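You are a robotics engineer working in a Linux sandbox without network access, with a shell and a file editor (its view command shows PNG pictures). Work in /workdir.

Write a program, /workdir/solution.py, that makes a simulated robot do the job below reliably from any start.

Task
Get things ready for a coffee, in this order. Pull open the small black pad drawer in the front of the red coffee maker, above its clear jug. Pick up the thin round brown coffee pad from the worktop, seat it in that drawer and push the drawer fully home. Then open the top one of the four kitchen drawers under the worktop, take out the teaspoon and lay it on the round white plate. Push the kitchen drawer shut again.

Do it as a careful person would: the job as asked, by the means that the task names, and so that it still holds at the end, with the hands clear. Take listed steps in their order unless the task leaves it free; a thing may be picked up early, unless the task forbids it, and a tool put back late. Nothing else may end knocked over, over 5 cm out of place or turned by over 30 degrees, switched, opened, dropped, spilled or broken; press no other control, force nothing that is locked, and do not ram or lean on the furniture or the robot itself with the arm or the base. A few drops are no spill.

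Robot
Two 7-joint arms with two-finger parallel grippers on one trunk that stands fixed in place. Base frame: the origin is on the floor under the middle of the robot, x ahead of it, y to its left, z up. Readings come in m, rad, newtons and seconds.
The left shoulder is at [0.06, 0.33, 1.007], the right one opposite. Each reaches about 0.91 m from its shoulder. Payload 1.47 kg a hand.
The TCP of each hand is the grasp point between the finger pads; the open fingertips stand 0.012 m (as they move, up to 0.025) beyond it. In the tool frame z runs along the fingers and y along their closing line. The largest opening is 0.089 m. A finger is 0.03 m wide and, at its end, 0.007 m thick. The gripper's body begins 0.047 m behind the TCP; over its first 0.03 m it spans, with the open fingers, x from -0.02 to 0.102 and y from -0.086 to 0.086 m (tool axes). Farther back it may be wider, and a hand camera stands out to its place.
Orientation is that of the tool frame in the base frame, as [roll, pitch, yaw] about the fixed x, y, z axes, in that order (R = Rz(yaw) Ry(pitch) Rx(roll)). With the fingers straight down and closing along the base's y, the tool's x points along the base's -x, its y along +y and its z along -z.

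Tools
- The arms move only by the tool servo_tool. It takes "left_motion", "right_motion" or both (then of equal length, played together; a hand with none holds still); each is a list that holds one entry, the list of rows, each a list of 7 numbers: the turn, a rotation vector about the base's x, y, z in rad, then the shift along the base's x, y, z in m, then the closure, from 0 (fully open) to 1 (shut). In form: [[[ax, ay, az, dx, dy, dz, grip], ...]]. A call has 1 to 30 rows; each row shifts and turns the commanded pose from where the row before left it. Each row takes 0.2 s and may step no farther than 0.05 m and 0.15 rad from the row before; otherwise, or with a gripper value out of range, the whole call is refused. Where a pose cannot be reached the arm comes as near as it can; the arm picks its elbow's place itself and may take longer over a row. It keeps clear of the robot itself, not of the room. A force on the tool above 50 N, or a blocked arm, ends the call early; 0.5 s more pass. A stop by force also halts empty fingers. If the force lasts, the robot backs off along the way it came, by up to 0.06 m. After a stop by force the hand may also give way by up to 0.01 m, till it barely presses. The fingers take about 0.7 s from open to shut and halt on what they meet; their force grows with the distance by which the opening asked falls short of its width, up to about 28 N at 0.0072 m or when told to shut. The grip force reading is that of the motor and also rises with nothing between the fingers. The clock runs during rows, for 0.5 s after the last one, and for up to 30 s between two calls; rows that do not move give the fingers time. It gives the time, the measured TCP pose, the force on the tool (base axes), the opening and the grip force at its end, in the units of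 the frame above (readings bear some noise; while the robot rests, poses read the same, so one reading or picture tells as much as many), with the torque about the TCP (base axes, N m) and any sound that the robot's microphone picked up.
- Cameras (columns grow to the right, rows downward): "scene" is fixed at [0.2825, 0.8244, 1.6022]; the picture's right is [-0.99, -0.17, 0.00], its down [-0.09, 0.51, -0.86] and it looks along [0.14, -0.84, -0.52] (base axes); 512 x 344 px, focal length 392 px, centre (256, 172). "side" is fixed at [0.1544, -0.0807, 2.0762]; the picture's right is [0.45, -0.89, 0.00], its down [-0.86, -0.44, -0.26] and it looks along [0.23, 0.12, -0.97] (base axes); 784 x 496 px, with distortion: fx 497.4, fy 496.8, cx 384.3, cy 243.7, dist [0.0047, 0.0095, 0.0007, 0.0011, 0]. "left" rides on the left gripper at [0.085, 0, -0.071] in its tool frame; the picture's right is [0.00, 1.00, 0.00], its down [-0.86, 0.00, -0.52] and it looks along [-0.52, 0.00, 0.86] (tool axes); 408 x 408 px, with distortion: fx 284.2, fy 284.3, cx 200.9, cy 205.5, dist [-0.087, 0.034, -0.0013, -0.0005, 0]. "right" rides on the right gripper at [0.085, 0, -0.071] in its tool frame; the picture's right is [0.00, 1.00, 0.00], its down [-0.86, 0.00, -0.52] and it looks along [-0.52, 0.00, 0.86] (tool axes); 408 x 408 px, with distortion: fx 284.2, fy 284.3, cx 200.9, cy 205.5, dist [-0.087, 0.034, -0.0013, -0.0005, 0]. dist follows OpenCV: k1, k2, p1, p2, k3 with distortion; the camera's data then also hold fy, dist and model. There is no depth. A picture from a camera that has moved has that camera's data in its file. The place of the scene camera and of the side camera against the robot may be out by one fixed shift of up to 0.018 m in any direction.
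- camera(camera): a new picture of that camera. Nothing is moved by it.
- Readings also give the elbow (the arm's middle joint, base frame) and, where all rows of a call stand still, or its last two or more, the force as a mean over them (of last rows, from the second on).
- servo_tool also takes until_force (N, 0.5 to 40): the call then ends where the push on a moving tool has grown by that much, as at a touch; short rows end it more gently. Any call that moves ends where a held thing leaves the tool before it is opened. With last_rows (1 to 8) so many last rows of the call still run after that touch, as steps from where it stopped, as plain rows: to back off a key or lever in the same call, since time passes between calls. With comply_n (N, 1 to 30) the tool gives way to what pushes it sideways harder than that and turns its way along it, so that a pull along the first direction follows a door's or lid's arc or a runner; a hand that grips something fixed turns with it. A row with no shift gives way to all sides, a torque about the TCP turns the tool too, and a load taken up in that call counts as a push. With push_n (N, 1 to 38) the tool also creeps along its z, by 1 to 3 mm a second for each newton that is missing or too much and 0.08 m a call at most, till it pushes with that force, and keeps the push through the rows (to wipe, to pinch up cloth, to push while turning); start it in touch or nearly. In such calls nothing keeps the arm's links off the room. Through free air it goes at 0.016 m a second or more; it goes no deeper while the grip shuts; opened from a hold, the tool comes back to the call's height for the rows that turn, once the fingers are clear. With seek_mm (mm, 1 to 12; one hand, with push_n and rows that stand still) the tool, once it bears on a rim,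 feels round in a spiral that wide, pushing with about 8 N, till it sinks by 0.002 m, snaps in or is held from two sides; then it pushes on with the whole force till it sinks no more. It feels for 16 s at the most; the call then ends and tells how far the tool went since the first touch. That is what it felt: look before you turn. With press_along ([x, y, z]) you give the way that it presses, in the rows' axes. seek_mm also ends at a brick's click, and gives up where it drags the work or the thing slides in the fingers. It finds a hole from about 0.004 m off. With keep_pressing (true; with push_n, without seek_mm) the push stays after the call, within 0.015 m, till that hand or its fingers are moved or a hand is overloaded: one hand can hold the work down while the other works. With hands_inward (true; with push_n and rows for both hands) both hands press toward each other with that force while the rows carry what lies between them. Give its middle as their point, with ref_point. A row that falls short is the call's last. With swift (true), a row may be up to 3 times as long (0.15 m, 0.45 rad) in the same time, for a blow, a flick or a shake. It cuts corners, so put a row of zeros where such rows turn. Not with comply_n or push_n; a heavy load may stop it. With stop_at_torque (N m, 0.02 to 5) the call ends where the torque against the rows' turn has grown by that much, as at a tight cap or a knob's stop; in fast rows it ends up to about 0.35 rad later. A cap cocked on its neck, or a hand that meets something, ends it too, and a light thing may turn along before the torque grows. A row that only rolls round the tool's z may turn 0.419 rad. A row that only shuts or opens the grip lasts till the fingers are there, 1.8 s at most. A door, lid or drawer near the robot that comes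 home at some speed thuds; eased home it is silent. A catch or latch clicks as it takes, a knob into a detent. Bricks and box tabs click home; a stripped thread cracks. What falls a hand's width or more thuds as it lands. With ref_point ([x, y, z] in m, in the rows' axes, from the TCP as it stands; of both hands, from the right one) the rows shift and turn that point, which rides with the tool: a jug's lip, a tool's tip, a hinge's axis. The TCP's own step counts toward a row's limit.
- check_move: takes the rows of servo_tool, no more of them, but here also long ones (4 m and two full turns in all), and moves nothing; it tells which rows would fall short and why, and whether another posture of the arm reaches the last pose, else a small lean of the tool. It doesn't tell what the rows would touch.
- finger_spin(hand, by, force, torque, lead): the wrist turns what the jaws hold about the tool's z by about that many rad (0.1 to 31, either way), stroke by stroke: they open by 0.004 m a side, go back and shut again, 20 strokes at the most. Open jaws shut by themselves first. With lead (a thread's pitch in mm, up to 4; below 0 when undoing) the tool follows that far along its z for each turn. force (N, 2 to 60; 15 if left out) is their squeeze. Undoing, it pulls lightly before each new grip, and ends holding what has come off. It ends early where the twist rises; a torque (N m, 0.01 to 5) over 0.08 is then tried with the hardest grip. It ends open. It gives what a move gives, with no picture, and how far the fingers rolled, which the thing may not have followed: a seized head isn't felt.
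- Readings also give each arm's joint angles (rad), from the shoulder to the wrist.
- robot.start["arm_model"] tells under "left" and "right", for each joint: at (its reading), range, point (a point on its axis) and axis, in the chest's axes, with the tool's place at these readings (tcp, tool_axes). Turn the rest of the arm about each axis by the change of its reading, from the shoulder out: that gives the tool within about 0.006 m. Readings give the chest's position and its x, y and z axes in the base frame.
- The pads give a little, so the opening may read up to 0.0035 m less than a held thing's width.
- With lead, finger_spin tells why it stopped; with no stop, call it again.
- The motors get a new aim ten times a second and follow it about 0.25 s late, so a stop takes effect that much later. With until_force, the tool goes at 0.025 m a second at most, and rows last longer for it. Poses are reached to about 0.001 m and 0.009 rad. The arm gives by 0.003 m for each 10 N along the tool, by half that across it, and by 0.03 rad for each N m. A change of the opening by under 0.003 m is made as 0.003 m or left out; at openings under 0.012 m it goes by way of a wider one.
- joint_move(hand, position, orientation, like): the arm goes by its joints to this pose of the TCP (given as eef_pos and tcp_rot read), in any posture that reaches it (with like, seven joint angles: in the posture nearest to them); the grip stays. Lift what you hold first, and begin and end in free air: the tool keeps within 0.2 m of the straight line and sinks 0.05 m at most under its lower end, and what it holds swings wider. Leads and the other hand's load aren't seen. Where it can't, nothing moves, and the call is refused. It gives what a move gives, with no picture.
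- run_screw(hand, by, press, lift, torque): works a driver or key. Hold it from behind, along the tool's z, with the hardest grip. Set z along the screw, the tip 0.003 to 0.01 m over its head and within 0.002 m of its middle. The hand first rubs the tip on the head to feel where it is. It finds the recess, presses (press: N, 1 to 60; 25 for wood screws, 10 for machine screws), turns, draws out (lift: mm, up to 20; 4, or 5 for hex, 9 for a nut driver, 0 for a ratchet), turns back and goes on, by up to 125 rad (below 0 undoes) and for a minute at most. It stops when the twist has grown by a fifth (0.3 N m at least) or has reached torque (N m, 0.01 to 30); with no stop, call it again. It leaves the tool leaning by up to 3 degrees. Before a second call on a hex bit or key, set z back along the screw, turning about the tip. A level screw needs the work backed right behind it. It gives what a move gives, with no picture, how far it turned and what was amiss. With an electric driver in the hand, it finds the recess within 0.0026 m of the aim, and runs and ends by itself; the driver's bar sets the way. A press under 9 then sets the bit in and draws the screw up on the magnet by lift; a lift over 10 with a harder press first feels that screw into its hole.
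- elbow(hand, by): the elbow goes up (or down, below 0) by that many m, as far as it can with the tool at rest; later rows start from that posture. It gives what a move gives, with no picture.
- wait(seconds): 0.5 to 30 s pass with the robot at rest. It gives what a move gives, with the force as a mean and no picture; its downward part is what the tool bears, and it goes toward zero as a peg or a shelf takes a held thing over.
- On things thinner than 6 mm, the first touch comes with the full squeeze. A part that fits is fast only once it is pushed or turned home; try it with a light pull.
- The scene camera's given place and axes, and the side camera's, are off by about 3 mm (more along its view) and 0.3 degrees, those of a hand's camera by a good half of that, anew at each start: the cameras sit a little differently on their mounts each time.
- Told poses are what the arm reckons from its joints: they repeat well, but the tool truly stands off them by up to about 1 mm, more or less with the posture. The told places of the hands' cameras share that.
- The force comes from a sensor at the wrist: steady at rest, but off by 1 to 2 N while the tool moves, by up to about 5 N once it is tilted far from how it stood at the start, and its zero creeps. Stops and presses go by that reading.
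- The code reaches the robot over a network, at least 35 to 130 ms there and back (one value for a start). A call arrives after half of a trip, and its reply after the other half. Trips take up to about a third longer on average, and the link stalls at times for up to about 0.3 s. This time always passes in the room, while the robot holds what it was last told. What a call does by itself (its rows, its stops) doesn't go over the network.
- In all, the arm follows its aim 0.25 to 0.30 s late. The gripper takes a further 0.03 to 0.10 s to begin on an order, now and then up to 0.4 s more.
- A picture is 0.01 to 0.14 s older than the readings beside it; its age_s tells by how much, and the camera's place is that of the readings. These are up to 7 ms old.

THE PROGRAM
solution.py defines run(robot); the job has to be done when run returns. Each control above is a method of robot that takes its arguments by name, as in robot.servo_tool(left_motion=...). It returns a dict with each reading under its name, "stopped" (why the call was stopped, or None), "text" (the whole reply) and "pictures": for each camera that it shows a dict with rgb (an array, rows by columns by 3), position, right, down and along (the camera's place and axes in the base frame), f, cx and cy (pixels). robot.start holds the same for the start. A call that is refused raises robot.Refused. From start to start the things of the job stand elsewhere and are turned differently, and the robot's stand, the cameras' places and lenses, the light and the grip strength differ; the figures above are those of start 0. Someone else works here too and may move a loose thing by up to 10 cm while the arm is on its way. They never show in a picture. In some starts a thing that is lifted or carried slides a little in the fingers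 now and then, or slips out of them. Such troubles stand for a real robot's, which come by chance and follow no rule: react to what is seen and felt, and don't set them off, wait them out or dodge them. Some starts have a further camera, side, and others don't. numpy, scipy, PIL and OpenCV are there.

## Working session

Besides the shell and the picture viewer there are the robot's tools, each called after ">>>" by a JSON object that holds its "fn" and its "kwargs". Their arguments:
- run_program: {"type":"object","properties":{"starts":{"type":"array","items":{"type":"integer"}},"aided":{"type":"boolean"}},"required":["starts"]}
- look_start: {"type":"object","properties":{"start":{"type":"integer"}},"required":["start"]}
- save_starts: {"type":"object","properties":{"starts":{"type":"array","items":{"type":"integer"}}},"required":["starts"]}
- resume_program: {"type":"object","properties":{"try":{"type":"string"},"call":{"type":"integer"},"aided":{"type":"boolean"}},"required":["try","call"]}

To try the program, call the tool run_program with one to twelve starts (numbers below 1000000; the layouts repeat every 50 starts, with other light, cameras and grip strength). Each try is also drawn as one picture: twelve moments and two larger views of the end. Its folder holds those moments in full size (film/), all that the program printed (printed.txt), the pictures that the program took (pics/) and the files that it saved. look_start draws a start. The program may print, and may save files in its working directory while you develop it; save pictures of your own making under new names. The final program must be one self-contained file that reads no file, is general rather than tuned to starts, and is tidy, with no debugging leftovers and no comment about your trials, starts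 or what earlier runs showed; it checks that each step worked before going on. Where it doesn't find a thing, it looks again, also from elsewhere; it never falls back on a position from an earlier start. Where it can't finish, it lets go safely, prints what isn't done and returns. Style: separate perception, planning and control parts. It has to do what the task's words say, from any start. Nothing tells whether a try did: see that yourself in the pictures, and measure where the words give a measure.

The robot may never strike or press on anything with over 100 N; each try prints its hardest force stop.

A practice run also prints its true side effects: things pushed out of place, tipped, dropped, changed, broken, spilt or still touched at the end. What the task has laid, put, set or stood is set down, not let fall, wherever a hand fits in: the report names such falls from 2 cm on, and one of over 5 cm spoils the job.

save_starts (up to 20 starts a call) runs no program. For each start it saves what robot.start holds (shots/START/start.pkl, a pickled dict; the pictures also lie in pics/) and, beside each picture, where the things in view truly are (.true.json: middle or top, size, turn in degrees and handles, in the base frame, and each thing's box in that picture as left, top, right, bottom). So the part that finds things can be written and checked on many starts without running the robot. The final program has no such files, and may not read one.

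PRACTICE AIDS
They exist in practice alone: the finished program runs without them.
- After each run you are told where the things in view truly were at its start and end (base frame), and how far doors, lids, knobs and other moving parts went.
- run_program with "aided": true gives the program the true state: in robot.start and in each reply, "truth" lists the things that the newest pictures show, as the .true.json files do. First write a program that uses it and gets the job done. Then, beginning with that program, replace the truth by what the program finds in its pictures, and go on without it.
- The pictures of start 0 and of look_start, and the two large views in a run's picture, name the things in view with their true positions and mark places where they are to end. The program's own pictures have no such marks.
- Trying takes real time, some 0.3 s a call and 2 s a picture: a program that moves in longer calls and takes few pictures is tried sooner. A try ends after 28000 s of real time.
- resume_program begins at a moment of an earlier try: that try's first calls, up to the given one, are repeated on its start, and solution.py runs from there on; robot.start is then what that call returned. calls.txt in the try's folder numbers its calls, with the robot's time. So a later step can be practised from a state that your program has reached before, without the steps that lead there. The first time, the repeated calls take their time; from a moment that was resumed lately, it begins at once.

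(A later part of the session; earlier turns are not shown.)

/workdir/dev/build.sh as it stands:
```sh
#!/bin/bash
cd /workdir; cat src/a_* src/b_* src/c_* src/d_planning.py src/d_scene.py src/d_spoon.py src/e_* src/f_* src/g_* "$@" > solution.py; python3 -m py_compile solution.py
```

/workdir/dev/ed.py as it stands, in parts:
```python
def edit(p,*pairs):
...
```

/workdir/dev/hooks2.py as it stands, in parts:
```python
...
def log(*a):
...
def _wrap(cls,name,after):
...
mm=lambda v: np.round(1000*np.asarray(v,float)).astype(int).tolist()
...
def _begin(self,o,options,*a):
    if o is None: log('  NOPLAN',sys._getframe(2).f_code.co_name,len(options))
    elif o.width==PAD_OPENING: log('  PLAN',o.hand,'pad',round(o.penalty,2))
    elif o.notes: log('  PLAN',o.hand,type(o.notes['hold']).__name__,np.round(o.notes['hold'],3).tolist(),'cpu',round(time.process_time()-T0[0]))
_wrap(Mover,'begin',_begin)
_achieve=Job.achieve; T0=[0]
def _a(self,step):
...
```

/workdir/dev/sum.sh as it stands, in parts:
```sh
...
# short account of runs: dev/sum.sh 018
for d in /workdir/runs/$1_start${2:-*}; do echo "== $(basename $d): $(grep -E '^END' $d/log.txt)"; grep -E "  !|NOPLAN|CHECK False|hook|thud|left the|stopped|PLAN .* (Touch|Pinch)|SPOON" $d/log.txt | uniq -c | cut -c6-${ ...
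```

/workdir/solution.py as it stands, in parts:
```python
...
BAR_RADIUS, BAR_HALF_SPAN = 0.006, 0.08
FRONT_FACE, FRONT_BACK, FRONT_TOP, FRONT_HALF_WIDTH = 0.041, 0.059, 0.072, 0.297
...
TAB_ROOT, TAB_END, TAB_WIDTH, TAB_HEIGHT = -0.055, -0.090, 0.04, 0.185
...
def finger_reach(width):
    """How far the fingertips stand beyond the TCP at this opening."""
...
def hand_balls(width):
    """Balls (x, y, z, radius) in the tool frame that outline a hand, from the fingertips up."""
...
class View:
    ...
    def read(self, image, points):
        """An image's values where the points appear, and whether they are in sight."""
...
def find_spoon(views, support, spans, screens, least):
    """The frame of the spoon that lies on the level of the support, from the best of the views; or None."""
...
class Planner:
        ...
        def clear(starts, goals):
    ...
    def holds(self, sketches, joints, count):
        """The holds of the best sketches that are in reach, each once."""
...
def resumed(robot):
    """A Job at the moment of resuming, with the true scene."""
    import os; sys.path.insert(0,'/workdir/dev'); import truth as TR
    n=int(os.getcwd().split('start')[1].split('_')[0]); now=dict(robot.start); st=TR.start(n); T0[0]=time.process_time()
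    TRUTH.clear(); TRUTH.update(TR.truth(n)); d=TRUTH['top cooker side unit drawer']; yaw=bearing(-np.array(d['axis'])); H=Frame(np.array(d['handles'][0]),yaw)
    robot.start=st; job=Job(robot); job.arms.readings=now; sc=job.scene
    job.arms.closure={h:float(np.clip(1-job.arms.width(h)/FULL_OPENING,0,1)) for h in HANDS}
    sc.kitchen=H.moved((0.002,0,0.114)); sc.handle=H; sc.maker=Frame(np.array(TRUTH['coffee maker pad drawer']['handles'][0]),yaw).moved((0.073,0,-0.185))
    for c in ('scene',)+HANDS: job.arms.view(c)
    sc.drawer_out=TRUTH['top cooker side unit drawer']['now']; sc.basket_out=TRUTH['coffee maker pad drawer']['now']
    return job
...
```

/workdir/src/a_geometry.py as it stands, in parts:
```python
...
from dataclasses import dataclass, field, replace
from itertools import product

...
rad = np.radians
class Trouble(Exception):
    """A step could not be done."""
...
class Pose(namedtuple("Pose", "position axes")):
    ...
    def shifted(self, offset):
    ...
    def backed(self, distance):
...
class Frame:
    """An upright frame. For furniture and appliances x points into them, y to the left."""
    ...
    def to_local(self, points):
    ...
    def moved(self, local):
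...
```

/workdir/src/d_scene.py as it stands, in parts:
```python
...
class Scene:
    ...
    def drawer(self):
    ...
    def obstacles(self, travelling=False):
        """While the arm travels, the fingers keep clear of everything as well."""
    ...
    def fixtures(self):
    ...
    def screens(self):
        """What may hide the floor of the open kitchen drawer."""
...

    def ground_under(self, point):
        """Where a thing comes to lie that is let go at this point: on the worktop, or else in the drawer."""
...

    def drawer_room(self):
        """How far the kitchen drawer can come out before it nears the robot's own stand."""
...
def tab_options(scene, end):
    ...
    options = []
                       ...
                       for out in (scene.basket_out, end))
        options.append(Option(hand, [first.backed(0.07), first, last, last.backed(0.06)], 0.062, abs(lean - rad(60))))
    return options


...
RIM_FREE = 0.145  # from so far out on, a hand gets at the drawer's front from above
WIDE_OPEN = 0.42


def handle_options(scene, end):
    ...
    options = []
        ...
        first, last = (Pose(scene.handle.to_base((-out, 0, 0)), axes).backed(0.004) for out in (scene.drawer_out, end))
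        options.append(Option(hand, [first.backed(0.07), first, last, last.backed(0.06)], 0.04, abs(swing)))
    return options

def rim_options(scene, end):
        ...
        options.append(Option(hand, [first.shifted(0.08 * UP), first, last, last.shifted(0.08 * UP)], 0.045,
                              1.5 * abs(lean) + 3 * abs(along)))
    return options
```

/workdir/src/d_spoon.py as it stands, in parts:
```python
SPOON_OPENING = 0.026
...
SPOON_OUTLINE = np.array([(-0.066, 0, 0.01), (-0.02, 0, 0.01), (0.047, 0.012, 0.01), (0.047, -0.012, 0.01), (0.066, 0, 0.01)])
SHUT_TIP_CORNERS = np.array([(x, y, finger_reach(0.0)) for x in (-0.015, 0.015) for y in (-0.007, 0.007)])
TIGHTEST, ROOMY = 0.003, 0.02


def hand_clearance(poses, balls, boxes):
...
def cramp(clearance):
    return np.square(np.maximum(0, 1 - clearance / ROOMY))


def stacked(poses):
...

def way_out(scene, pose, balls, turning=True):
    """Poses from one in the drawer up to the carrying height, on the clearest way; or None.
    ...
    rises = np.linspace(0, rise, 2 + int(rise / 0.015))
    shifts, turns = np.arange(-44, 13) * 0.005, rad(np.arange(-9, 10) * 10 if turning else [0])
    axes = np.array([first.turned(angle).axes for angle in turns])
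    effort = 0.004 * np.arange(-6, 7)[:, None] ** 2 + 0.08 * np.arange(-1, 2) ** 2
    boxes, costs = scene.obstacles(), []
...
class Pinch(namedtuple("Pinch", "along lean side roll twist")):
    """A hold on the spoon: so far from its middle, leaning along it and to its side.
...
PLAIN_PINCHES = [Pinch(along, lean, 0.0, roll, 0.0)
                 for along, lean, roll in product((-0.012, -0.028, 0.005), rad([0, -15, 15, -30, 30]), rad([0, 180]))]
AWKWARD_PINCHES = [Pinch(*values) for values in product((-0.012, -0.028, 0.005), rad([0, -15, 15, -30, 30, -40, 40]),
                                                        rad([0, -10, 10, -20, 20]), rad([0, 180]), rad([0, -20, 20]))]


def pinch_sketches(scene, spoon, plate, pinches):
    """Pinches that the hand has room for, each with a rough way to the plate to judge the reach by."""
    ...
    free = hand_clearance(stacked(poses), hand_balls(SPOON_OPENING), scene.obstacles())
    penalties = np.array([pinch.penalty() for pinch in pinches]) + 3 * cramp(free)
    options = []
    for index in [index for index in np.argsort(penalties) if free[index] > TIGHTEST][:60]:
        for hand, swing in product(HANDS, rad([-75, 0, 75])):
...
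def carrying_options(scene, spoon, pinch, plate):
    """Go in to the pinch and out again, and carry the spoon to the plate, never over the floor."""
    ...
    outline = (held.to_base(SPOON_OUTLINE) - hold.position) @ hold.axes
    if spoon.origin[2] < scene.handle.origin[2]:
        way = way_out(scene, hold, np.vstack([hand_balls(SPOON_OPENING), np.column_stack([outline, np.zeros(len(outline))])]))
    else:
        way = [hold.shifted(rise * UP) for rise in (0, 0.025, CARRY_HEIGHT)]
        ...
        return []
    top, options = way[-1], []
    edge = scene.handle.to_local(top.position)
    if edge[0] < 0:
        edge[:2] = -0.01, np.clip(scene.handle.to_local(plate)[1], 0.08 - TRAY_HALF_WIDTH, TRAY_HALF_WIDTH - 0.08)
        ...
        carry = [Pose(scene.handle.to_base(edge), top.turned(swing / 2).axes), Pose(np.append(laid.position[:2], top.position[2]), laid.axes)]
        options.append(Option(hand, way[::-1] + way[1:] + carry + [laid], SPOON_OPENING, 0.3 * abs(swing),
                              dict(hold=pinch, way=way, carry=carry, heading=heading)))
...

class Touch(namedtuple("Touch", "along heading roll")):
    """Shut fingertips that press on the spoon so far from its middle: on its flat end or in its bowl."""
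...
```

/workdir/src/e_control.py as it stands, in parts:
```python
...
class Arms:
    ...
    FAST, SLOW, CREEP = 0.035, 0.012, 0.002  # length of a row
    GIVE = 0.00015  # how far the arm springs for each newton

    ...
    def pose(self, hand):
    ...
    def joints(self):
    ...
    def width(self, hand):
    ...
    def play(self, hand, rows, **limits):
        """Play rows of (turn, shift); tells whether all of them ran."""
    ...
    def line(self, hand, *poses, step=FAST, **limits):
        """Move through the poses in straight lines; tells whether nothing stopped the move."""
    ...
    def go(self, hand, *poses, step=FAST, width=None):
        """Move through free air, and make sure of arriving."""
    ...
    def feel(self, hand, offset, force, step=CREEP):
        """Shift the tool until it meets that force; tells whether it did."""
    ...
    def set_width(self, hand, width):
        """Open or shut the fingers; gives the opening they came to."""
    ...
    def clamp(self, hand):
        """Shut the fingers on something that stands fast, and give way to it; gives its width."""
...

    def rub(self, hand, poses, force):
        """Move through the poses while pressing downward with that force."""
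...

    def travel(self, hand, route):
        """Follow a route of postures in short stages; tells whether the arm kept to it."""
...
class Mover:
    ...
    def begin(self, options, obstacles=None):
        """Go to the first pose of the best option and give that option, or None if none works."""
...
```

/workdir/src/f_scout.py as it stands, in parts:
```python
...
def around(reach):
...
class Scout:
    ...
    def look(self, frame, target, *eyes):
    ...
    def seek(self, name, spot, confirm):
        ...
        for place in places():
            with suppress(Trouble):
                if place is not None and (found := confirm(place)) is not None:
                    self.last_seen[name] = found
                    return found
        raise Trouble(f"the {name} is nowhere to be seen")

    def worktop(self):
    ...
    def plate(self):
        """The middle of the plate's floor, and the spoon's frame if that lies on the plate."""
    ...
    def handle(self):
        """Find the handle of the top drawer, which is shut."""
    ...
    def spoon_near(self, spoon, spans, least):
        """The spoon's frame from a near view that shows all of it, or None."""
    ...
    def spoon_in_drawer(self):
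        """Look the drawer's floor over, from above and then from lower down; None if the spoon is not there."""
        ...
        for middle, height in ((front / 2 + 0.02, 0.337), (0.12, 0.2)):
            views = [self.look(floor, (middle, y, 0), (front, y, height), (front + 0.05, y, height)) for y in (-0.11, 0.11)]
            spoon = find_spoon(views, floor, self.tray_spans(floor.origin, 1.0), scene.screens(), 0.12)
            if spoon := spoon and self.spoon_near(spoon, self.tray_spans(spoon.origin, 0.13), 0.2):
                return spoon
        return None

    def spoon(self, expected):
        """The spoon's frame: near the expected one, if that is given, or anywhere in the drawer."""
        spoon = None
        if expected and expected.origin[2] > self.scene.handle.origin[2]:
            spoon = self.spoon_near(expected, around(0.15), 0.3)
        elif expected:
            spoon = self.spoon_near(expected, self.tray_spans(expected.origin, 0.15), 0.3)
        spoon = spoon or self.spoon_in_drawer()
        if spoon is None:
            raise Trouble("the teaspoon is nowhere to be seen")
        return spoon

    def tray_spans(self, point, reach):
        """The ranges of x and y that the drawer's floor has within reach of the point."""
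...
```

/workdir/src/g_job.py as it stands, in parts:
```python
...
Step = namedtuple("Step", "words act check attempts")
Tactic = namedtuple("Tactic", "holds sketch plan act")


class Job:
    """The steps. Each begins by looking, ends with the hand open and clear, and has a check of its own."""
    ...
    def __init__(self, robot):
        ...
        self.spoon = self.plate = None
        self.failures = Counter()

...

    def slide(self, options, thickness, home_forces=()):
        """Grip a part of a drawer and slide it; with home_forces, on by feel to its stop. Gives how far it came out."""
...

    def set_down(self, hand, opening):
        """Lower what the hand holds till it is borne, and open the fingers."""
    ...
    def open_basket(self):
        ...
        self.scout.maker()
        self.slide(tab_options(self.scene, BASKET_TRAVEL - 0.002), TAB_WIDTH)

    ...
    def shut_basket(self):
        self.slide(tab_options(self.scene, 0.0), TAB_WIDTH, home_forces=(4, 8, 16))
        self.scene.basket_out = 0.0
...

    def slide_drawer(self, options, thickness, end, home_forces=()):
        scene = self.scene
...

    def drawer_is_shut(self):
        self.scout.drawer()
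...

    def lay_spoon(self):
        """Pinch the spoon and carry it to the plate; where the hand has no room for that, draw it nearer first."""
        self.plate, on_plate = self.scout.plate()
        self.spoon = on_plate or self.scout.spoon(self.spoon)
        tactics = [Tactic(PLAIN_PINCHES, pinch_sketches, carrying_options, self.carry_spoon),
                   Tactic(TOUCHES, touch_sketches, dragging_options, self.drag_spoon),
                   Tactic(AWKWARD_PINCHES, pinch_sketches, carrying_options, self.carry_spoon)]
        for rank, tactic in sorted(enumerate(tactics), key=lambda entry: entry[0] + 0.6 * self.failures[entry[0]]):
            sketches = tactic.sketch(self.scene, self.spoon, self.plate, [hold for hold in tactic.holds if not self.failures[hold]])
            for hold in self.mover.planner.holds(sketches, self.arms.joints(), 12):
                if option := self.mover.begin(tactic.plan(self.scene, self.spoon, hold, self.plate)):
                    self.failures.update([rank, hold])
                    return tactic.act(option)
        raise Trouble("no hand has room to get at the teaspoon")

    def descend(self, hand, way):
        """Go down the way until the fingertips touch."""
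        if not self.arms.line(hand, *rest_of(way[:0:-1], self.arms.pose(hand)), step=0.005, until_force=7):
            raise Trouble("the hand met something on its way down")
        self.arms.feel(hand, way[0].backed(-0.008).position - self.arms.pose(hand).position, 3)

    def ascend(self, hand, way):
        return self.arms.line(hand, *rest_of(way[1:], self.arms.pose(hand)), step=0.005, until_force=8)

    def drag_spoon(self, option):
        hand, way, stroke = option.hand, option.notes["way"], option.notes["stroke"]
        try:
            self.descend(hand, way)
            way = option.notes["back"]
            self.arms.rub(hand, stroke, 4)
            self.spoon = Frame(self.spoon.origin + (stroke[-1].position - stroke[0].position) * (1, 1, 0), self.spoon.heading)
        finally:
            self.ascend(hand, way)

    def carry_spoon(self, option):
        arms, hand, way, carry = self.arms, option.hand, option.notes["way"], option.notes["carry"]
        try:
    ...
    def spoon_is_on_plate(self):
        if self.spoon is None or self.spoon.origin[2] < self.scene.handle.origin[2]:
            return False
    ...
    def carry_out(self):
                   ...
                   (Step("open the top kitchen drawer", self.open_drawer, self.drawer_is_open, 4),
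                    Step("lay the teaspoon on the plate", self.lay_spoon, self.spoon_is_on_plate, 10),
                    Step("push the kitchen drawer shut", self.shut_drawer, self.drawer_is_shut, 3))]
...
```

```bash
cd /workdir; mkdir -p old; cp -r src old/src_drag; python3 - <<'E'
import sys,re; sys.path.insert(0,'/workdir/dev')
from ed import edit
s=open('src/d_spoon.py').read()
s=s[:s.index('class Touch(')]
open('src/d_spoon.py','w').write(s)
edit('src/d_spoon.py',
'''SHUT_TIP_CORNERS = np.array([(x, y, finger_reach(0.0)) for x in (-0.015, 0.015) for y in (-0.007, 0.007)])
TIGHTEST, ROOMY = 0.003, 0.02
''','''TIGHTEST, EASY, ROOMY = 0.003, 0.009, 0.02  # clearances of the hand
''',
'def way_out(scene, pose, balls, turning=True):','def way_out(scene, pose, balls):',
'rad(np.arange(-9, 10) * 10 if turning else [0])','rad(np.arange(-9, 10) * 10)',
'''AWKWARD_PINCHES = [Pinch(*values) for values in product((-0.012, -0.028, 0.005), rad([0, -15, 15, -30, 30, -40, 40]),
                                                        rad([0, -10, 10, -20, 20]), rad([0, 180]), rad([0, -20, 20]))]


def pinch_sketches(scene, spoon, plate, pinches):''','''AWKWARD_PINCHES = [Pinch(*values) for values in product((-0.012, -0.028, 0.005), rad(np.arange(-40, 41, 10)),
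                                                        rad(np.arange(-16, 17, 8)), rad([0, 180]), rad(np.arange(-24, 25, 12)))]


def pinch_sketches(scene, spoon, plate, pinches, least):''',
'''    penalties = np.array([pinch.penalty() for pinch in pinches]) + 3 * cramp(free)
''','''    penalties = np.array([pinch.penalty() for pinch in pinches]) + cramp(free)
''','if free[index] > TIGHTEST][:60]','if free[index] > least][:60]',
'''    return np.square(np.maximum(0, 1 - clearance / ROOMY))
''','''    """The penalty for having no more room than that."""
    return 3 * np.square(np.maximum(0, 1 - clearance / ROOMY)) + 10 * np.square(np.maximum(0, 1 - clearance / EASY))
''',
'effort = 0.004 * np.arange(-6, 7)[:, None] ** 2 + 0.08 * np.arange(-1, 2) ** 2','effort = 0.012 * np.arange(-6, 7)[:, None] ** 2 + 0.24 * np.arange(-1, 2) ** 2',
'''    if spoon.origin[2] < scene.handle.origin[2]:
        way = way_out(scene, hold, np.vstack([hand_balls(SPOON_OPENING), np.column_stack([outline, np.zeros(len(outline))])]))
''','''    balls = hand_balls(SPOON_OPENING)
    if scene.in_drawer(spoon):
        way = way_out(scene, hold, np.vstack([balls, np.column_stack([outline, np.zeros(len(outline))])]))
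''',
'''    top, options = way[-1], []
''','''    top, options = way[-1], []
    penalty = pinch.penalty() + cramp(hand_clearance(stacked(way), balls, scene.obstacles()).min())
''','SPOON_OPENING, 0.3 * abs(swing),','SPOON_OPENING, penalty + 0.3 * abs(swing),')
edit('src/d_scene.py',
'''    def ground_under(''','''    def gap(self):
        """The width of the opening between the kitchen drawer's front and the worktop."""
        return self.drawer_out - FRONT_BACK

    def in_drawer(self, thing):
        return thing.origin[2] < self.handle.origin[2]

    def too_deep(self, thing):
        """How far a thing in the drawer lies behind the place where a hand gets at it best."""
        return self.handle.to_local(thing.origin)[0] + min(0.1, self.gap() / 2 - 0.03) if self.in_drawer(thing) else 0.0

    def ground_under(''',
'''last.backed(0.06)], 0.062, abs(lean - rad(60))))''','''last.backed(0.06)], 0.062,
                              abs(lean - rad(60)), dict(thickness=TAB_WIDTH)))''',
'''last.backed(0.06)], 0.04, abs(swing)))''','''last.backed(0.06)], 0.04,
                              abs(swing), dict(thickness=2 * BAR_RADIUS)))''',
'''1.5 * abs(lean) + 3 * abs(along)))''','''1.5 * abs(lean) + 3 * abs(along), dict(thickness=FRONT_BACK - FRONT_FACE)))''',
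'''WIDE_OPEN = 0.42
''','''HANDLE_FREE = 0.2  # up to so far out, a hand gets at the handle from the front
WIDE_OPEN = 0.42
''')
s=open('src/e_control.py').read()
a=s.index('    def rub('); b=s.index('    def travel(')
s=s[:a]+'''    def slide(self, hand, way):
        self.line(hand, self.pose(hand).shifted(way), step=0.007)

    def slide_to_touch(self, hand, way):
        """Slide what the hand holds nearly all the way, and on by feel till it touches something."""
        margin = 0.012 * way / np.linalg.norm(way)
        self.slide(hand, way - margin)
        self.feel(hand, 2 * margin, 8, step=0.001)

    def slide_home(self, hand, way, forces):
        """Ease what the hand holds to its stop at the end of the way, with the least of the forces that does it."""
        home, along = self.pose(hand).shifted(way), way / np.linalg.norm(way)
        if np.linalg.norm(way) > 0.02:
            self.line(hand, home.shifted(-0.012 * along), step=0.005, until_force=forces[-1])
        for force in forces:
            felt = not self.line(hand, home.shifted(0.012 * along), step=0.001, until_force=force)
            if (home.position - self.pose(hand).position) @ along < 0.006:
                self.line(hand, self.pose(hand).shifted(0.003 * felt * along), step=0.001)
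                return

    def jog(self, hand, way, shift):
        """Rock a drawer to and fro on the way, so that what lies loose in it slides back along the way by the shift.

        Each stroke starts and ends softly and turns briskly; only the turn makes things slide."""
        start, along = self.pose(hand), way / np.linalg.norm(way)
        strokes = 1 + int(abs(shift) / 0.025)
        row = np.sign(shift) * (self.STICK + 0.77 * abs(shift) / strokes)
        self.slide(hand, way if shift > 0 else 0.05 * way)
        self.play(hand, [(np.zeros(3), share * row * along) for share in (-0.5, -1, 1, 0.5, 0)] * strokes, swift=True)
        self.line(hand, start, step=0.007)

'''+s[b:]
s=s.replace('''    GIVE = 0.00015''','''    STICK = 0.041  # length of the rows at whose reversal steel just stays put in a drawer
    GIVE = 0.00015''')
open('src/e_control.py','w').write(s)
s=open('src/f_scout.py').read()
a=s.index('    def spoon(self, expected)'); b=s.index('    def tray_spans(')
s=s[:a]+'''    def spoon(self, expected):
        """The spoon's frame: near the expected one, if that is given, or anywhere in the drawer; or None."""
        with suppress(Trouble):
            if expected:
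                spans = self.tray_spans(expected.origin, 0.15) if self.scene.in_drawer(expected) else around(0.15)
                if spoon := self.spoon_near(expected, spans, 0.25):
                    return spoon
        return self.spoon_in_drawer()

'''+s[b:]
s=s.replace('''            views = [self.look(floor, (middle, y, 0), (front, y, height), (front + 0.05, y, height)) for y in (-0.11, 0.11)]
            spoon = find_spoon(views, floor, self.tray_spans(floor.origin, 1.0), scene.screens(), 0.12)
            if spoon := spoon and self.spoon_near(spoon, self.tray_spans(spoon.origin, 0.13), 0.2):
                return spoon
''','''            with suppress(Trouble):
                views = [self.look(floor, (middle, y, 0), (front, y, height), (front + 0.05, y, height)) for y in (-0.11, 0.11)]
                spoon = find_spoon(views, floor, self.tray_spans(floor.origin, 1.0), scene.screens(), 0.1)
                if spoon := spoon and self.spoon_near(spoon, self.tray_spans(spoon.origin, 0.13), 0.18):
                    return spoon
''')
open('src/f_scout.py','w').write(s)
s=open('src/g_job.py').read()
a=s.index('    def slide(self'); b=s.index('    def set_down(')
s=s[:a]+'''    def slide(self, options, motion):
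        """Grip a part of a drawer and move it by motion(hand, way); gives how far it has moved."""
        arms, option = self.arms, self.begin(options, self.scene.fixtures())
        hand, (_, first, last, clear), thickness = option.hand, option.poses, option.notes["thickness"]
        try:
            if not arms.line(hand, first, step=arms.SLOW, until_force=8):
                raise Trouble("the fingers met something on their way to the drawer")
            if abs(arms.clamp(hand) - thickness) > 0.005:
                raise Trouble("the fingers missed the drawer")
            motion(hand, last.position - first.position)
            if abs(arms.width(hand) - thickness) > 0.005:
                raise Trouble("the drawer slipped from the fingers")
            return arms.pose(hand).position - first.position
        finally:
            arms.set_width(hand, option.width)
            arms.go(hand, arms.pose(hand).shifted(clear.position - last.position))

'''+s[b:]
a=s.index('    def slide_drawer('); b=s.index('    def drawer_is_shut(')
s=s[:a]+'''    def slide_drawer(self, options, end, motion):
        scene = self.scene
        try:
            scene.drawer_out -= self.slide(options(scene, end), motion) @ scene.handle.inward
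        except Trouble:
            self.scout.drawer()
            raise

    def open_drawer(self):
        """Pull the handle till a hand gets at the drawer's front from above, and then that.

        Where the robot's stand leaves little room, the drawer comes out right up to it."""
        scene, arms = self.scene, self.arms
        if scene.handle is None:
            self.scout.handle()
        end = min(scene.drawer_room(), WIDE_OPEN)
        if end < HANDLE_FREE:
            return self.slide_drawer(handle_options, end + 0.012, arms.slide_to_touch)
        if scene.drawer_out < RIM_FREE - 0.01:
            self.slide_drawer(handle_options, RIM_FREE, arms.slide)
        self.slide_drawer(rim_options, end, arms.slide)

    def drawer_is_open(self):
        return self.scene.handle is not None and self.scene.drawer_out > min(self.scene.drawer_room(), WIDE_OPEN) - 0.015

    def shut_drawer(self):
        if self.scene.drawer_out > HANDLE_FREE + 0.015:
            self.slide_drawer(rim_options, RIM_FREE, self.arms.slide)
        self.slide_drawer(handle_options, 0.0, partial(self.arms.slide_home, forces=(28, 40)))

'''+s[b:]
a=s.index('    def lay_spoon('); b=s.index('    def descend(')
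s=s[:a]+'''    def lay_spoon(self):
        """Carry the spoon to the plate, or else get it to where a hand has room for that."""
        self.plate, on_plate = self.scout.plate()
        self.spoon = on_plate or self.scout.spoon(self.spoon)
        if self.spoon is None:
            return self.jog_spoon(0.1)
        depth = self.scene.too_deep(self.spoon)
        option = self.begin_pinch(PLAIN_PINCHES, EASY)
        if option is None and abs(depth) > 0.012 and self.tried["jog"] < 5:
            return self.jog_spoon(depth)
        if option := option or self.begin_pinch(AWKWARD_PINCHES, TIGHTEST):
            return self.carry_spoon(option)
        if not self.scene.in_drawer(self.spoon):
            raise Trouble("no hand has room to get at the teaspoon")
        self.jog_spoon(0.07)  # against the drawer's front, which turns it

    def jog_spoon(self, shift):
        """Rock the drawer so that the spoon slides forward by about that much."""
        end = self.scene.drawer_out - 0.095
        self.tried["jog"] += 1
        self.slide_drawer(rim_options if end > RIM_FREE - 0.01 else handle_options, end, partial(self.arms.jog, shift=shift))
        if self.spoon:
            self.spoon = Frame(self.spoon.origin - shift * self.scene.handle.inward, self.spoon.heading)

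    def begin_pinch(self, pinches, least):
        """Go to the start of the best pinch that has that clearance and has not failed; gives its option, or None."""
        sketches = pinch_sketches(self.scene, self.spoon, self.plate, [pinch for pinch in pinches if not self.tried[pinch]], least)
        plans = [carrying_options(self.scene, self.spoon, pinch, self.plate)
                 for pinch in self.mover.planner.holds(sketches, self.arms.joints(), 20)]
        for options in sorted(filter(None, plans), key=lambda options: options[0].penalty):
            if option := self.mover.begin(options):
                self.tried[option.notes["hold"]] += 1
                return option
        return None

'''+s[b:]
a=s.index('    def drag_spoon('); b=s.index('    def carry_spoon(')
s=s[:a]+s[b:]
open('src/g_job.py','w').write(s)
edit('src/g_job.py','Tactic = namedtuple("Tactic", "holds sketch plan act")\n','','self.failures = Counter()','self.tried = Counter()',
'BASKET_TRAVEL - 0.002), TAB_WIDTH)','BASKET_TRAVEL - 0.002), self.arms.slide)',
'TAB_WIDTH, home_forces=(4, 8, 16))','partial(self.arms.slide_home, forces=(4, 8, 16)))',
'self.spoon is None or self.spoon.origin[2] < self.scene.handle.origin[2]','self.spoon is None or self.scene.in_drawer(self.spoon)',
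'self.spoon_is_on_plate, 10)','self.spoon_is_on_plate, 12)')
edit('src/a_geometry.py','from itertools','from functools import partial\nfrom itertools')
edit('dev/hooks2.py',"    elif o.notes: log","    elif 'hold' in o.notes: log","np.round(o.notes['hold'],3).tolist(),","np.round(o.notes['hold'],3).tolist(),round(float(o.penalty),2),'free',mm(hand_clearance(stacked(o.notes['way']),hand_balls(SPOON_OPENING),self.scene.obstacles()).min()),",
"_achieve=Job.achieve;","_wrap(Job,'jog_spoon',lambda s,r,shift: log('  JOG',mm(shift),'out',mm(s.scene.drawer_out)))\n_achieve=Job.achieve;")
E
sed -i 's/SPOON"/SPOON|JOG"/; s/PLAN .\* (Touch|Pinch)/PLAN .* Pinch/' dev/sum.sh; dev/build.sh dev/hooks2.py; python3 -m pyflakes solution.py 2>&1 | head; wc -l src/* | tail -1
```

```text
python3.13: No module named pyflakes
 1774 total
```

>>> {"fn": "run_program", "kwargs": {"starts": [1,3,4,23], "aided": true}}

```text
start 1: the program ran to its end; ended at 356 s after 235 calls; force stops 0; side effects: none; picture: runs/031_start1/film.png
truly, at the start (base frame, m): coffee maker pad drawer middle [0.54, -0.54, 1.09], slid to -0.0 (shut 0.0, open 0.115); coffee pad middle [0.542, -0.353, 0.915], turned -14.0 degrees; top cooker side unit drawer middle [0.649, -0.376, 0.778], slid to 0.0 (shut 0.0, open 0.475); plate 2h top [0.337, -0.476, 0.915], turned -132.0 degrees; egg boiler switch middle [0.166, -0.818, 0.943], turned to -10.0 degrees (shut -10.0, open 10.0); egg boiler lid middle [0.234, -0.898, 1.023], turned -135.0 degrees; plate middle [0.337, -0.476, 0.921], turned -132.0 degrees; coffee maker switch middle [0.414, -0.612, 0.943], turned to -10.0 degrees (shut -10.0, open 10.0); coffee maker tank middle [0.493, -0.688, 1.01], turned -135.0 degrees; egg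 boiler middle [0.218, -0.882, 0.945], turned -135.0 degrees
truly, at the end (base frame, m): coffee maker pad drawer middle [0.539, -0.54, 1.09], slid to 0.0 (shut 0.0, open 0.115); coffee pad middle [0.548, -0.548, 1.089], turned 37.0 degrees; top cooker side unit drawer middle [0.649, -0.376, 0.778], slid to 0.0 (shut 0.0, open 0.475); teaspoon middle [0.328, -0.474, 0.926], turned -71.0 degrees; plate 2h top [0.337, -0.476, 0.915], turned -132.0 degrees; egg boiler switch middle [0.166, -0.818, 0.943], turned to -10.0 degrees (shut -10.0, open 10.0); egg boiler lid middle [0.234, -0.898, 1.023], turned -135.0 degrees; coffee maker switch middle [0.413, -0.613, 0.943], turned to -10.0 degrees (shut -10.0, open 10.0); plate middle [0.337, -0.476, 0.921], turned -132.0 degrees; coffee maker tank middle [0.493, -0.688, 1.01], turned -135.0 degrees; egg boiler middle [0.218, -0.882, 0.945], turned -135.0 degrees
truly, parts that move: coffee maker pad drawer slides from 0 (shut) to 115 (open) mm: -0 at the start, -0 to 110.7 on the way, 0 at the end; top cooker side unit drawer slides from 0 (shut) to 475 (open) mm: 0 at the start, 0 to 191.2 on the way, 0 at the end; egg boiler switch turns from -10 (shut) to 10 (open) degrees: -10 at the start, -10 to -10 on the way, -10 at the end; coffee maker switch turns from -10 (shut) to 10 (open) degrees: -10 at the start, -10 to -10 on the way, -10 at the end; second cooker side wall cupboard cupboard door turns from 0 (shut) to 94 (open) degrees: 0 at the start, 0 to 0 on the way, 0 at the end; third cooker side wall cupboard cupboard door turns from 0 (shut) to 94 (open) degrees: 0 at the start, 0 to 0 on the way, 0 at the end; coffee maker socket switch turns from -10 (shut) to 10 (open) degrees: 10 at the start, 10 to 10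 on the way, 10 at the end; toaster browning dial turns from 0 (shut) to 250 (open) degrees: 100 at the start, 100 to 100 on the way, 100 at the end
undone []

start 3: the program ran to its end; ended at 417 s after 267 calls; force stops 0; side effects: none; picture: runs/031_start3/film.png
truly, at the start (base frame, m): coffee maker pad drawer middle [0.858, 0.151, 1.09], slid to -0.0 (shut 0.0, open 0.115); coffee pad middle [0.651, 0.102, 0.915], turned -124.0 degrees; coffee basket top [0.866, 0.159, 1.083], turned -45.0 degrees; top cooker side unit drawer middle [0.694, 0.26, 0.778], slid to 0.0 (shut 0.0, open 0.475); plate 2h top [0.8, -0.084, 0.915], turned 45.0 degrees
truly, at the end (base frame, m): coffee maker pad drawer middle [0.859, 0.152, 1.09], slid to 0.0 (shut 0.0, open 0.115); coffee pad middle [0.867, 0.159, 1.089], turned -125.0 degrees; coffee basket top [0.867, 0.16, 1.083], turned -45.0 degrees; top cooker side unit drawer middle [0.694, 0.26, 0.778], slid to 0.0 (shut 0.0, open 0.475); teaspoon middle [0.803, -0.083, 0.926], turned -136.0 degrees; plate 2h top [0.801, -0.083, 0.915], turned 45.0 degrees; kettle lid middle [0.321, 0.767, 1.125], turned to -0.0 degrees (shut 0.0, open 82.0); mug middle [0.061, 0.716, 0.956], turned -15.0 degrees; kettle middle [0.302, 0.787, 1.024], turned 135.0 degrees; kettle base middle [0.324, 0.765, 0.921], turned 135.0 degrees
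truly, parts that move: coffee maker pad drawer slides from 0 (shut) to 115 (open) mm: -0 at the start, -0 to 111.3 on the way, 0 at the end; top cooker side unit drawer slides from 0 (shut) to 475 (open) mm: 0 at the start, 0 to 242.4 on the way, 0 at the end; coffee maker switch turns from -10 (shut) to 10 (open) degrees: -10 at the start, -10 to -10 on the way, -10 at the end; coffee maker socket switch turns from -10 (shut) to 10 (open) degrees: 10 at the start, 10 to 10 on the way, 10 at the end; toaster browning dial turns from 0 (shut) to 250 (open) degrees: 100 at the start, 100 to 100 on the way, 100 at the end; toaster lever slides from 0 (shut) to 76 (open) mm: -0 at the start, -0 to -0 on the way, -0 at the end; toaster cancel button slides from 0 (shut) to 2 (open) mm: -0 at the start, -0 to -0 on the way, -0 at the end; second cooker side unit drawer slides from 0 (shut) to 475 (open) mm: 0 at the start, 0 to 0 on the way, 0 at the end
undone []

start 4: the program ran to its end; ended at 333 s after 212 calls; force stops 0; side effects: none; picture: runs/031_start4/film.png
truly, at the start (base frame, m): coffee maker pad drawer middle [0.54, -0.54, 1.09], slid to -0.0 (shut 0.0, open 0.115); coffee pad middle [0.518, -0.359, 0.915], turned -34.0 degrees; coffee basket top [0.548, -0.548, 1.083], turned -135.0 degrees; top cooker side unit drawer middle [0.649, -0.376, 0.778], slid to 0.0 (shut 0.0, open 0.475); plate 2h top [0.325, -0.487, 0.915], turned 52.0 degrees; egg boiler switch middle [0.165, -0.819, 0.943], turned to -10.0 degrees (shut -10.0, open 10.0); egg boiler lid middle [0.233, -0.898, 1.023], turned -135.0 degrees; plate middle [0.325, -0.487, 0.921], turned 52.0 degrees; coffee maker switch middle [0.414, -0.612, 0.943], turned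 to -10.0 degrees (shut -10.0, open 10.0); coffee maker tank middle [0.493, -0.688, 1.01], turned -135.0 degrees; egg boiler middle [0.218, -0.882, 0.945], turned -135.0 degrees
truly, at the end (base frame, m): coffee maker pad drawer middle [0.539, -0.54, 1.09], slid to 0.0 (shut 0.0, open 0.115); coffee pad middle [0.547, -0.548, 1.089], turned -9.0 degrees; top cooker side unit drawer middle [0.649, -0.376, 0.778], slid to 0.0 (shut 0.0, open 0.475); teaspoon middle [0.324, -0.489, 0.926], turned 47.0 degrees; plate 2h top [0.325, -0.487, 0.915], turned 52.0 degrees; egg boiler switch middle [0.165, -0.819, 0.943], turned to -10.0 degrees (shut -10.0, open 10.0); egg boiler lid middle [0.233, -0.898, 1.023], turned -135.0 degrees; plate middle [0.325, -0.487, 0.921], turned 52.0 degrees; coffee maker switch middle [0.413, -0.613, 0.943], turned to -10.0 degrees (shut -10.0, open 10.0); coffee maker tank middle [0.493, -0.688, 1.01], turned -135.0 degrees; egg boiler middle [0.218, -0.882, 0.945], turned -135.0 degrees
truly, parts that move: coffee maker pad drawer slides from 0 (shut) to 115 (open) mm: -0 at the start, -0 to 111.3 on the way, 0 at the end; top cooker side unit drawer slides from 0 (shut) to 475 (open) mm: 0 at the start, 0 to 190.8 on the way, 0 at the end; egg boiler switch turns from -10 (shut) to 10 (open) degrees: -10 at the start, -10 to -10 on the way, -10 at the end; coffee maker switch turns from -10 (shut) to 10 (open) degrees: -10 at the start, -10 to -10 on the way, -10 at the end; coffee maker socket switch turns from -10 (shut) to 10 (open) degrees: 10 at the start, 10 to 10 on the way, 10 at the end; toaster browning dial turns from 0 (shut) to 250 (open) degrees: 100 at the start, 100 to 100 on the way, 100 at the end; toaster lever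 slides from 0 (shut) to 76 (open) mm: -0 at the start, -0 to -0 on the way, -0 at the end; toaster cancel button slides from 0 (shut) to 2 (open) mm: -0 at the start, -0 to -0 on the way, -0 at the end
undone []

start 23: the program ran to its end; ended at 340 s after 211 calls; force stops 0; side effects: none; picture: runs/031_start23/film.png
truly, at the start (base frame, m): coffee maker pad drawer middle [0.914, 0.0, 1.09], slid to -0.0 (shut 0.0, open 0.115); coffee pad middle [0.782, 0.127, 0.915], turned -131.0 degrees; coffee basket top [0.925, 0.0, 1.083], turned -90.0 degrees; top cooker side unit drawer middle [0.875, 0.193, 0.778], slid to 0.0 (shut 0.0, open 0.475); plate 2h top [0.75, -0.17, 0.915], turned 0.0 degrees
truly, at the end (base frame, m): coffee maker pad drawer middle [0.914, 0.001, 1.09], slid to 0.0 (shut 0.0, open 0.115); coffee pad middle [0.926, 0.002, 1.089], turned -132.0 degrees; top cooker side unit drawer middle [0.875, 0.193, 0.778], slid to 0.0 (shut 0.0, open 0.475); teaspoon middle [0.758, -0.173, 0.927], turned -114.0 degrees; plate 2h top [0.749, -0.17, 0.915], turned 0.0 degrees
truly, parts that move: coffee maker pad drawer slides from 0 (shut) to 115 (open) mm: -0 at the start, -0 to 111.3 on the way, 0 at the end; top cooker side unit drawer slides from 0 (shut) to 475 (open) mm: 0 at the start, 0 to 421.1 on the way, 0 at the end; coffee maker switch turns from -10 (shut) to 10 (open) degrees: -10 at the start, -10 to -10 on the way, -10 at the end; coffee maker socket switch turns from -10 (shut) to 10 (open) degrees: 10 at the start, 10 to 10 on the way, 10 at the end; toaster browning dial turns from 0 (shut) to 250 (open) degrees: 100 at the start, 100 to 100 on the way, 100 at the end; toaster cancel button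 slides from 0 (shut) to 2 (open) mm: -0 at the start, -0 to -0 on the way, -0 at the end; toaster lever slides from 0 (shut) to 76 (open) mm: -0 at the start, -0 to -0 on the way, -0 at the end; second cooker side unit drawer slides from 0 (shut) to 475 (open) mm: 0 at the start, 0 to 0 on the way, 0 at the end
undone []
```

```bash
cd /workdir; ls; wc -l src/*; cat dev/build.sh; cat dev/sum.sh; cat dev/hooks2.py
```

```text
__pycache__
dev
old
pics
runs
shots
solution.py
src
start0
view
  138 src/a_geometry.py
  105 src/b_shapes.py
  407 src/c_perception.py
  177 src/d_planning.py
  188 src/d_scene.py
  121 src/d_spoon.py
  204 src/e_control.py
  177 src/f_scout.py
  257 src/g_job.py
 1774 total
#!/bin/bash
cd /workdir; cat src/a_* src/b_* src/c_* src/d_planning.py src/d_scene.py src/d_spoon.py src/e_* src/f_* src/g_* "$@" > solution.py; python3 -m py_compile solution.py
#!/bin/bash
# short account of runs: dev/sum.sh 018
for d in /workdir/runs/$1_start${2:-*}; do echo "== $(basename $d): $(grep -E '^END' $d/log.txt)"; grep -E "  !|NOPLAN|CHECK False|hook|thud|left the|stopped|PLAN .* Pinch|SPOON|JOG" $d/log.txt | uniq -c | cut -c6-${W:-135}; grep -vE "^undone" $d/printed.txt | uniq -c | tail -8 | cut -c1-160; done
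# ---- development hooks
import pickle, time, sys, traceback
TRUTH=dict(); COUNT=[0]; JOB=[None]; SAVE=[True]
def log(*a):
    with open('log.txt','a') as f: print(*a,file=f)
def _caller():
    f=sys._getframe(2); names=[]
    while f and len(names)<12:
        names.append(f.f_code.co_name); f=f.f_back
    for n in names:
        if n not in('view','look','confirm','<listcomp>','seek','view_from','places','_w','<lambda>','<genexpr>'): return n.replace('_','')
    return 'x'
def _view(self,camera):
    rep=self.robot.camera(camera=camera); p=rep['pictures'][camera]
    for x in rep.get('truth',[]): TRUTH[x['name']]=x
    COUNT[0]+=1
    v=self.seen(camera,p); q=dict(p); q['rgb']=cv2.imencode('.png',p['rgb'])[1]; name='%02d_%s.pkl'%(COUNT[0],_caller())
    pickle.dump((q,list(TRUTH.values()),{k:v for k,v in self.readings.items() if k not in('pictures','arm_model','text','truth')},camera,[x['name'] for x in rep.get('truth',[])]),open(name,'wb'))
    log('   view',name,camera); return v
Arms.view=_view
def _wrap(cls,name,after):
    f=getattr(cls,name)
    def _w(self,*a,**k):
        try: r=f(self,*a,**k)
        except Trouble as e:
            log('  !',name,e); raise
        try: after(self,r,*a,**k)
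        except Exception as e: log('  (hook',name,repr(e),')')
        return r
    setattr(cls,name,_w)
mm=lambda v: np.round(1000*np.asarray(v,float)).astype(int).tolist()
def _play(self,r,hand,rows,**k):
    l=self.readings; who=sys._getframe(2).f_code.co_name
    if who=='line': who=sys._getframe(4).f_code.co_name if sys._getframe(3).f_code.co_name=='_w' else sys._getframe(3).f_code.co_name
    if who=='go' and not l['stopped']: return
    snd=[x for x in l.get('text','').split('\n') if any(w in x.lower() for w in('sound','heard','click','thud'))]
    st=l['stopped'] or ''
    log('    ',who,hand[0],'t',l['t'],'p',mm(l[hand+'_eef_pos']),'F',l[hand+'_ft_force'],'w',l[hand+'_width'],'FELT' if 'as much as was asked' in st else st[:110],*snd)
_wrap(Arms,'play',_play)
def _true_maker():
    b=TRUTH['coffee maker pad drawer']; return Frame(np.array(b['handles'][0]),bearing(-np.array(b['axis']))).moved((0.073+b['now'],0,-0.185)),b['now']
def _maker(self,r):
    m,now=_true_maker(); s=self.scene
    log('  MAKER err',mm(m.to_local(s.maker.origin)),round(np.degrees(wrapped(s.maker.heading-m.heading)),1),'out',mm(s.basket_out),'true',mm(now),'pad',None if r is None else mm(s.basket().to_local(r)), 'truepad',mm(m.moved((-now,0,BASKET_FLOOR)).to_local(TRUTH['coffee pad']['centre'])),TRUTH['coffee pad']['tilt'])
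_wrap(Scout,'maker',_maker); _wrap(Scout,'basket',_maker)
_wrap(Scout,'pad',lambda s,r: log('  PAD err',mm(r[0]-TRUTH['coffee pad']['centre']),'at',mm(s.scene.kitchen.to_local(r[0]))))
_wrap(Scout,'pad_ahead',lambda s,r,*a: log('  PADAHEAD err',None if r is None else mm(r-TRUTH['coffee pad']['centre'])))
_wrap(Scout,'plate',lambda s,r: log('  PLATE err',mm(r[0]-TRUTH['plate 2h']['top']),r[1] and mm(r[1].origin-r[0])))
_wrap(Scout,'plate_below',lambda s,r,*a: log('  PLATEBELOW err',mm(r-TRUTH['plate 2h']['top']),TRUTH['teaspoon']['tilt']))
def _handle(self,r):
    d=TRUTH['top cooker side unit drawer']; h=Frame(np.array(d['handles'][0]),bearing(-np.array(d['axis']))); s=self.scene
    log('  HANDLE err',mm(h.to_local(s.drawer().origin)),round(np.degrees(wrapped(s.handle.heading-h.heading)),1),'out',mm(s.drawer_out),'true',mm(d['now']),'room',mm(s.drawer_room()))
_wrap(Scout,'handle',_handle); _wrap(Scout,'drawer',_handle)
def spoon_text(sc):
    t=TRUTH['teaspoon']; return f"spoon {mm(sc.handle.to_local(t['centre']))} yaw {round(np.degrees(wrapped(rad(t['yaw'])-sc.handle.heading)))} tilt {t['tilt']}"
def _spoon(self,r,*a):
    t=TRUTH['teaspoon']; T=Frame(np.array(t['centre']),rad(t['yaw']))
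    log('  SPOON err',None if r is None else (mm(T.to_local(r.origin)),round(np.degrees(wrapped(r.heading-T.heading)))),spoon_text(self.scene),'out',mm(self.scene.drawer_out))
_wrap(Scout,'spoon_near',_spoon)
def _begin(self,o,options,*a):
    if o is None: log('  NOPLAN',sys._getframe(2).f_code.co_name,len(options))
    elif o.width==PAD_OPENING: log('  PLAN',o.hand,'pad',round(o.penalty,2))
    elif 'hold' in o.notes: log('  PLAN',o.hand,type(o.notes['hold']).__name__,np.round(o.notes['hold'],3).tolist(),round(float(o.penalty),2),'free',mm(hand_clearance(stacked(o.notes['way']),hand_balls(SPOON_OPENING),self.scene.obstacles()).min()),'cpu',round(time.process_time()-T0[0]))
_wrap(Mover,'begin',_begin)
_wrap(Job,'jog_spoon',lambda s,r,shift: log('  JOG',mm(shift),'out',mm(s.scene.drawer_out)))
_achieve=Job.achieve; T0=[0]
def _a(self,step):
    n=[0]
    def act():
        n[0]+=1; log('STEP',step.words,n[0],'t',self.arms.readings['t']); step.act()
    def check():
        r=step.check(); log('CHECK',r); return r
    return _achieve(self,Step(step.words,act,check,step.attempts))
Job.achieve=_a
_print=print
def run(robot):
    T0[0]=time.process_time(); TRUTH.clear()
    for x in robot.start.get('truth',[]): TRUTH[x['name']]=x
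    job=JOB[0]=Job(robot); undone=job.carry_out(); log('END',undone,'cpu',round(time.process_time()-T0[0]))
    print('undone',undone)
```

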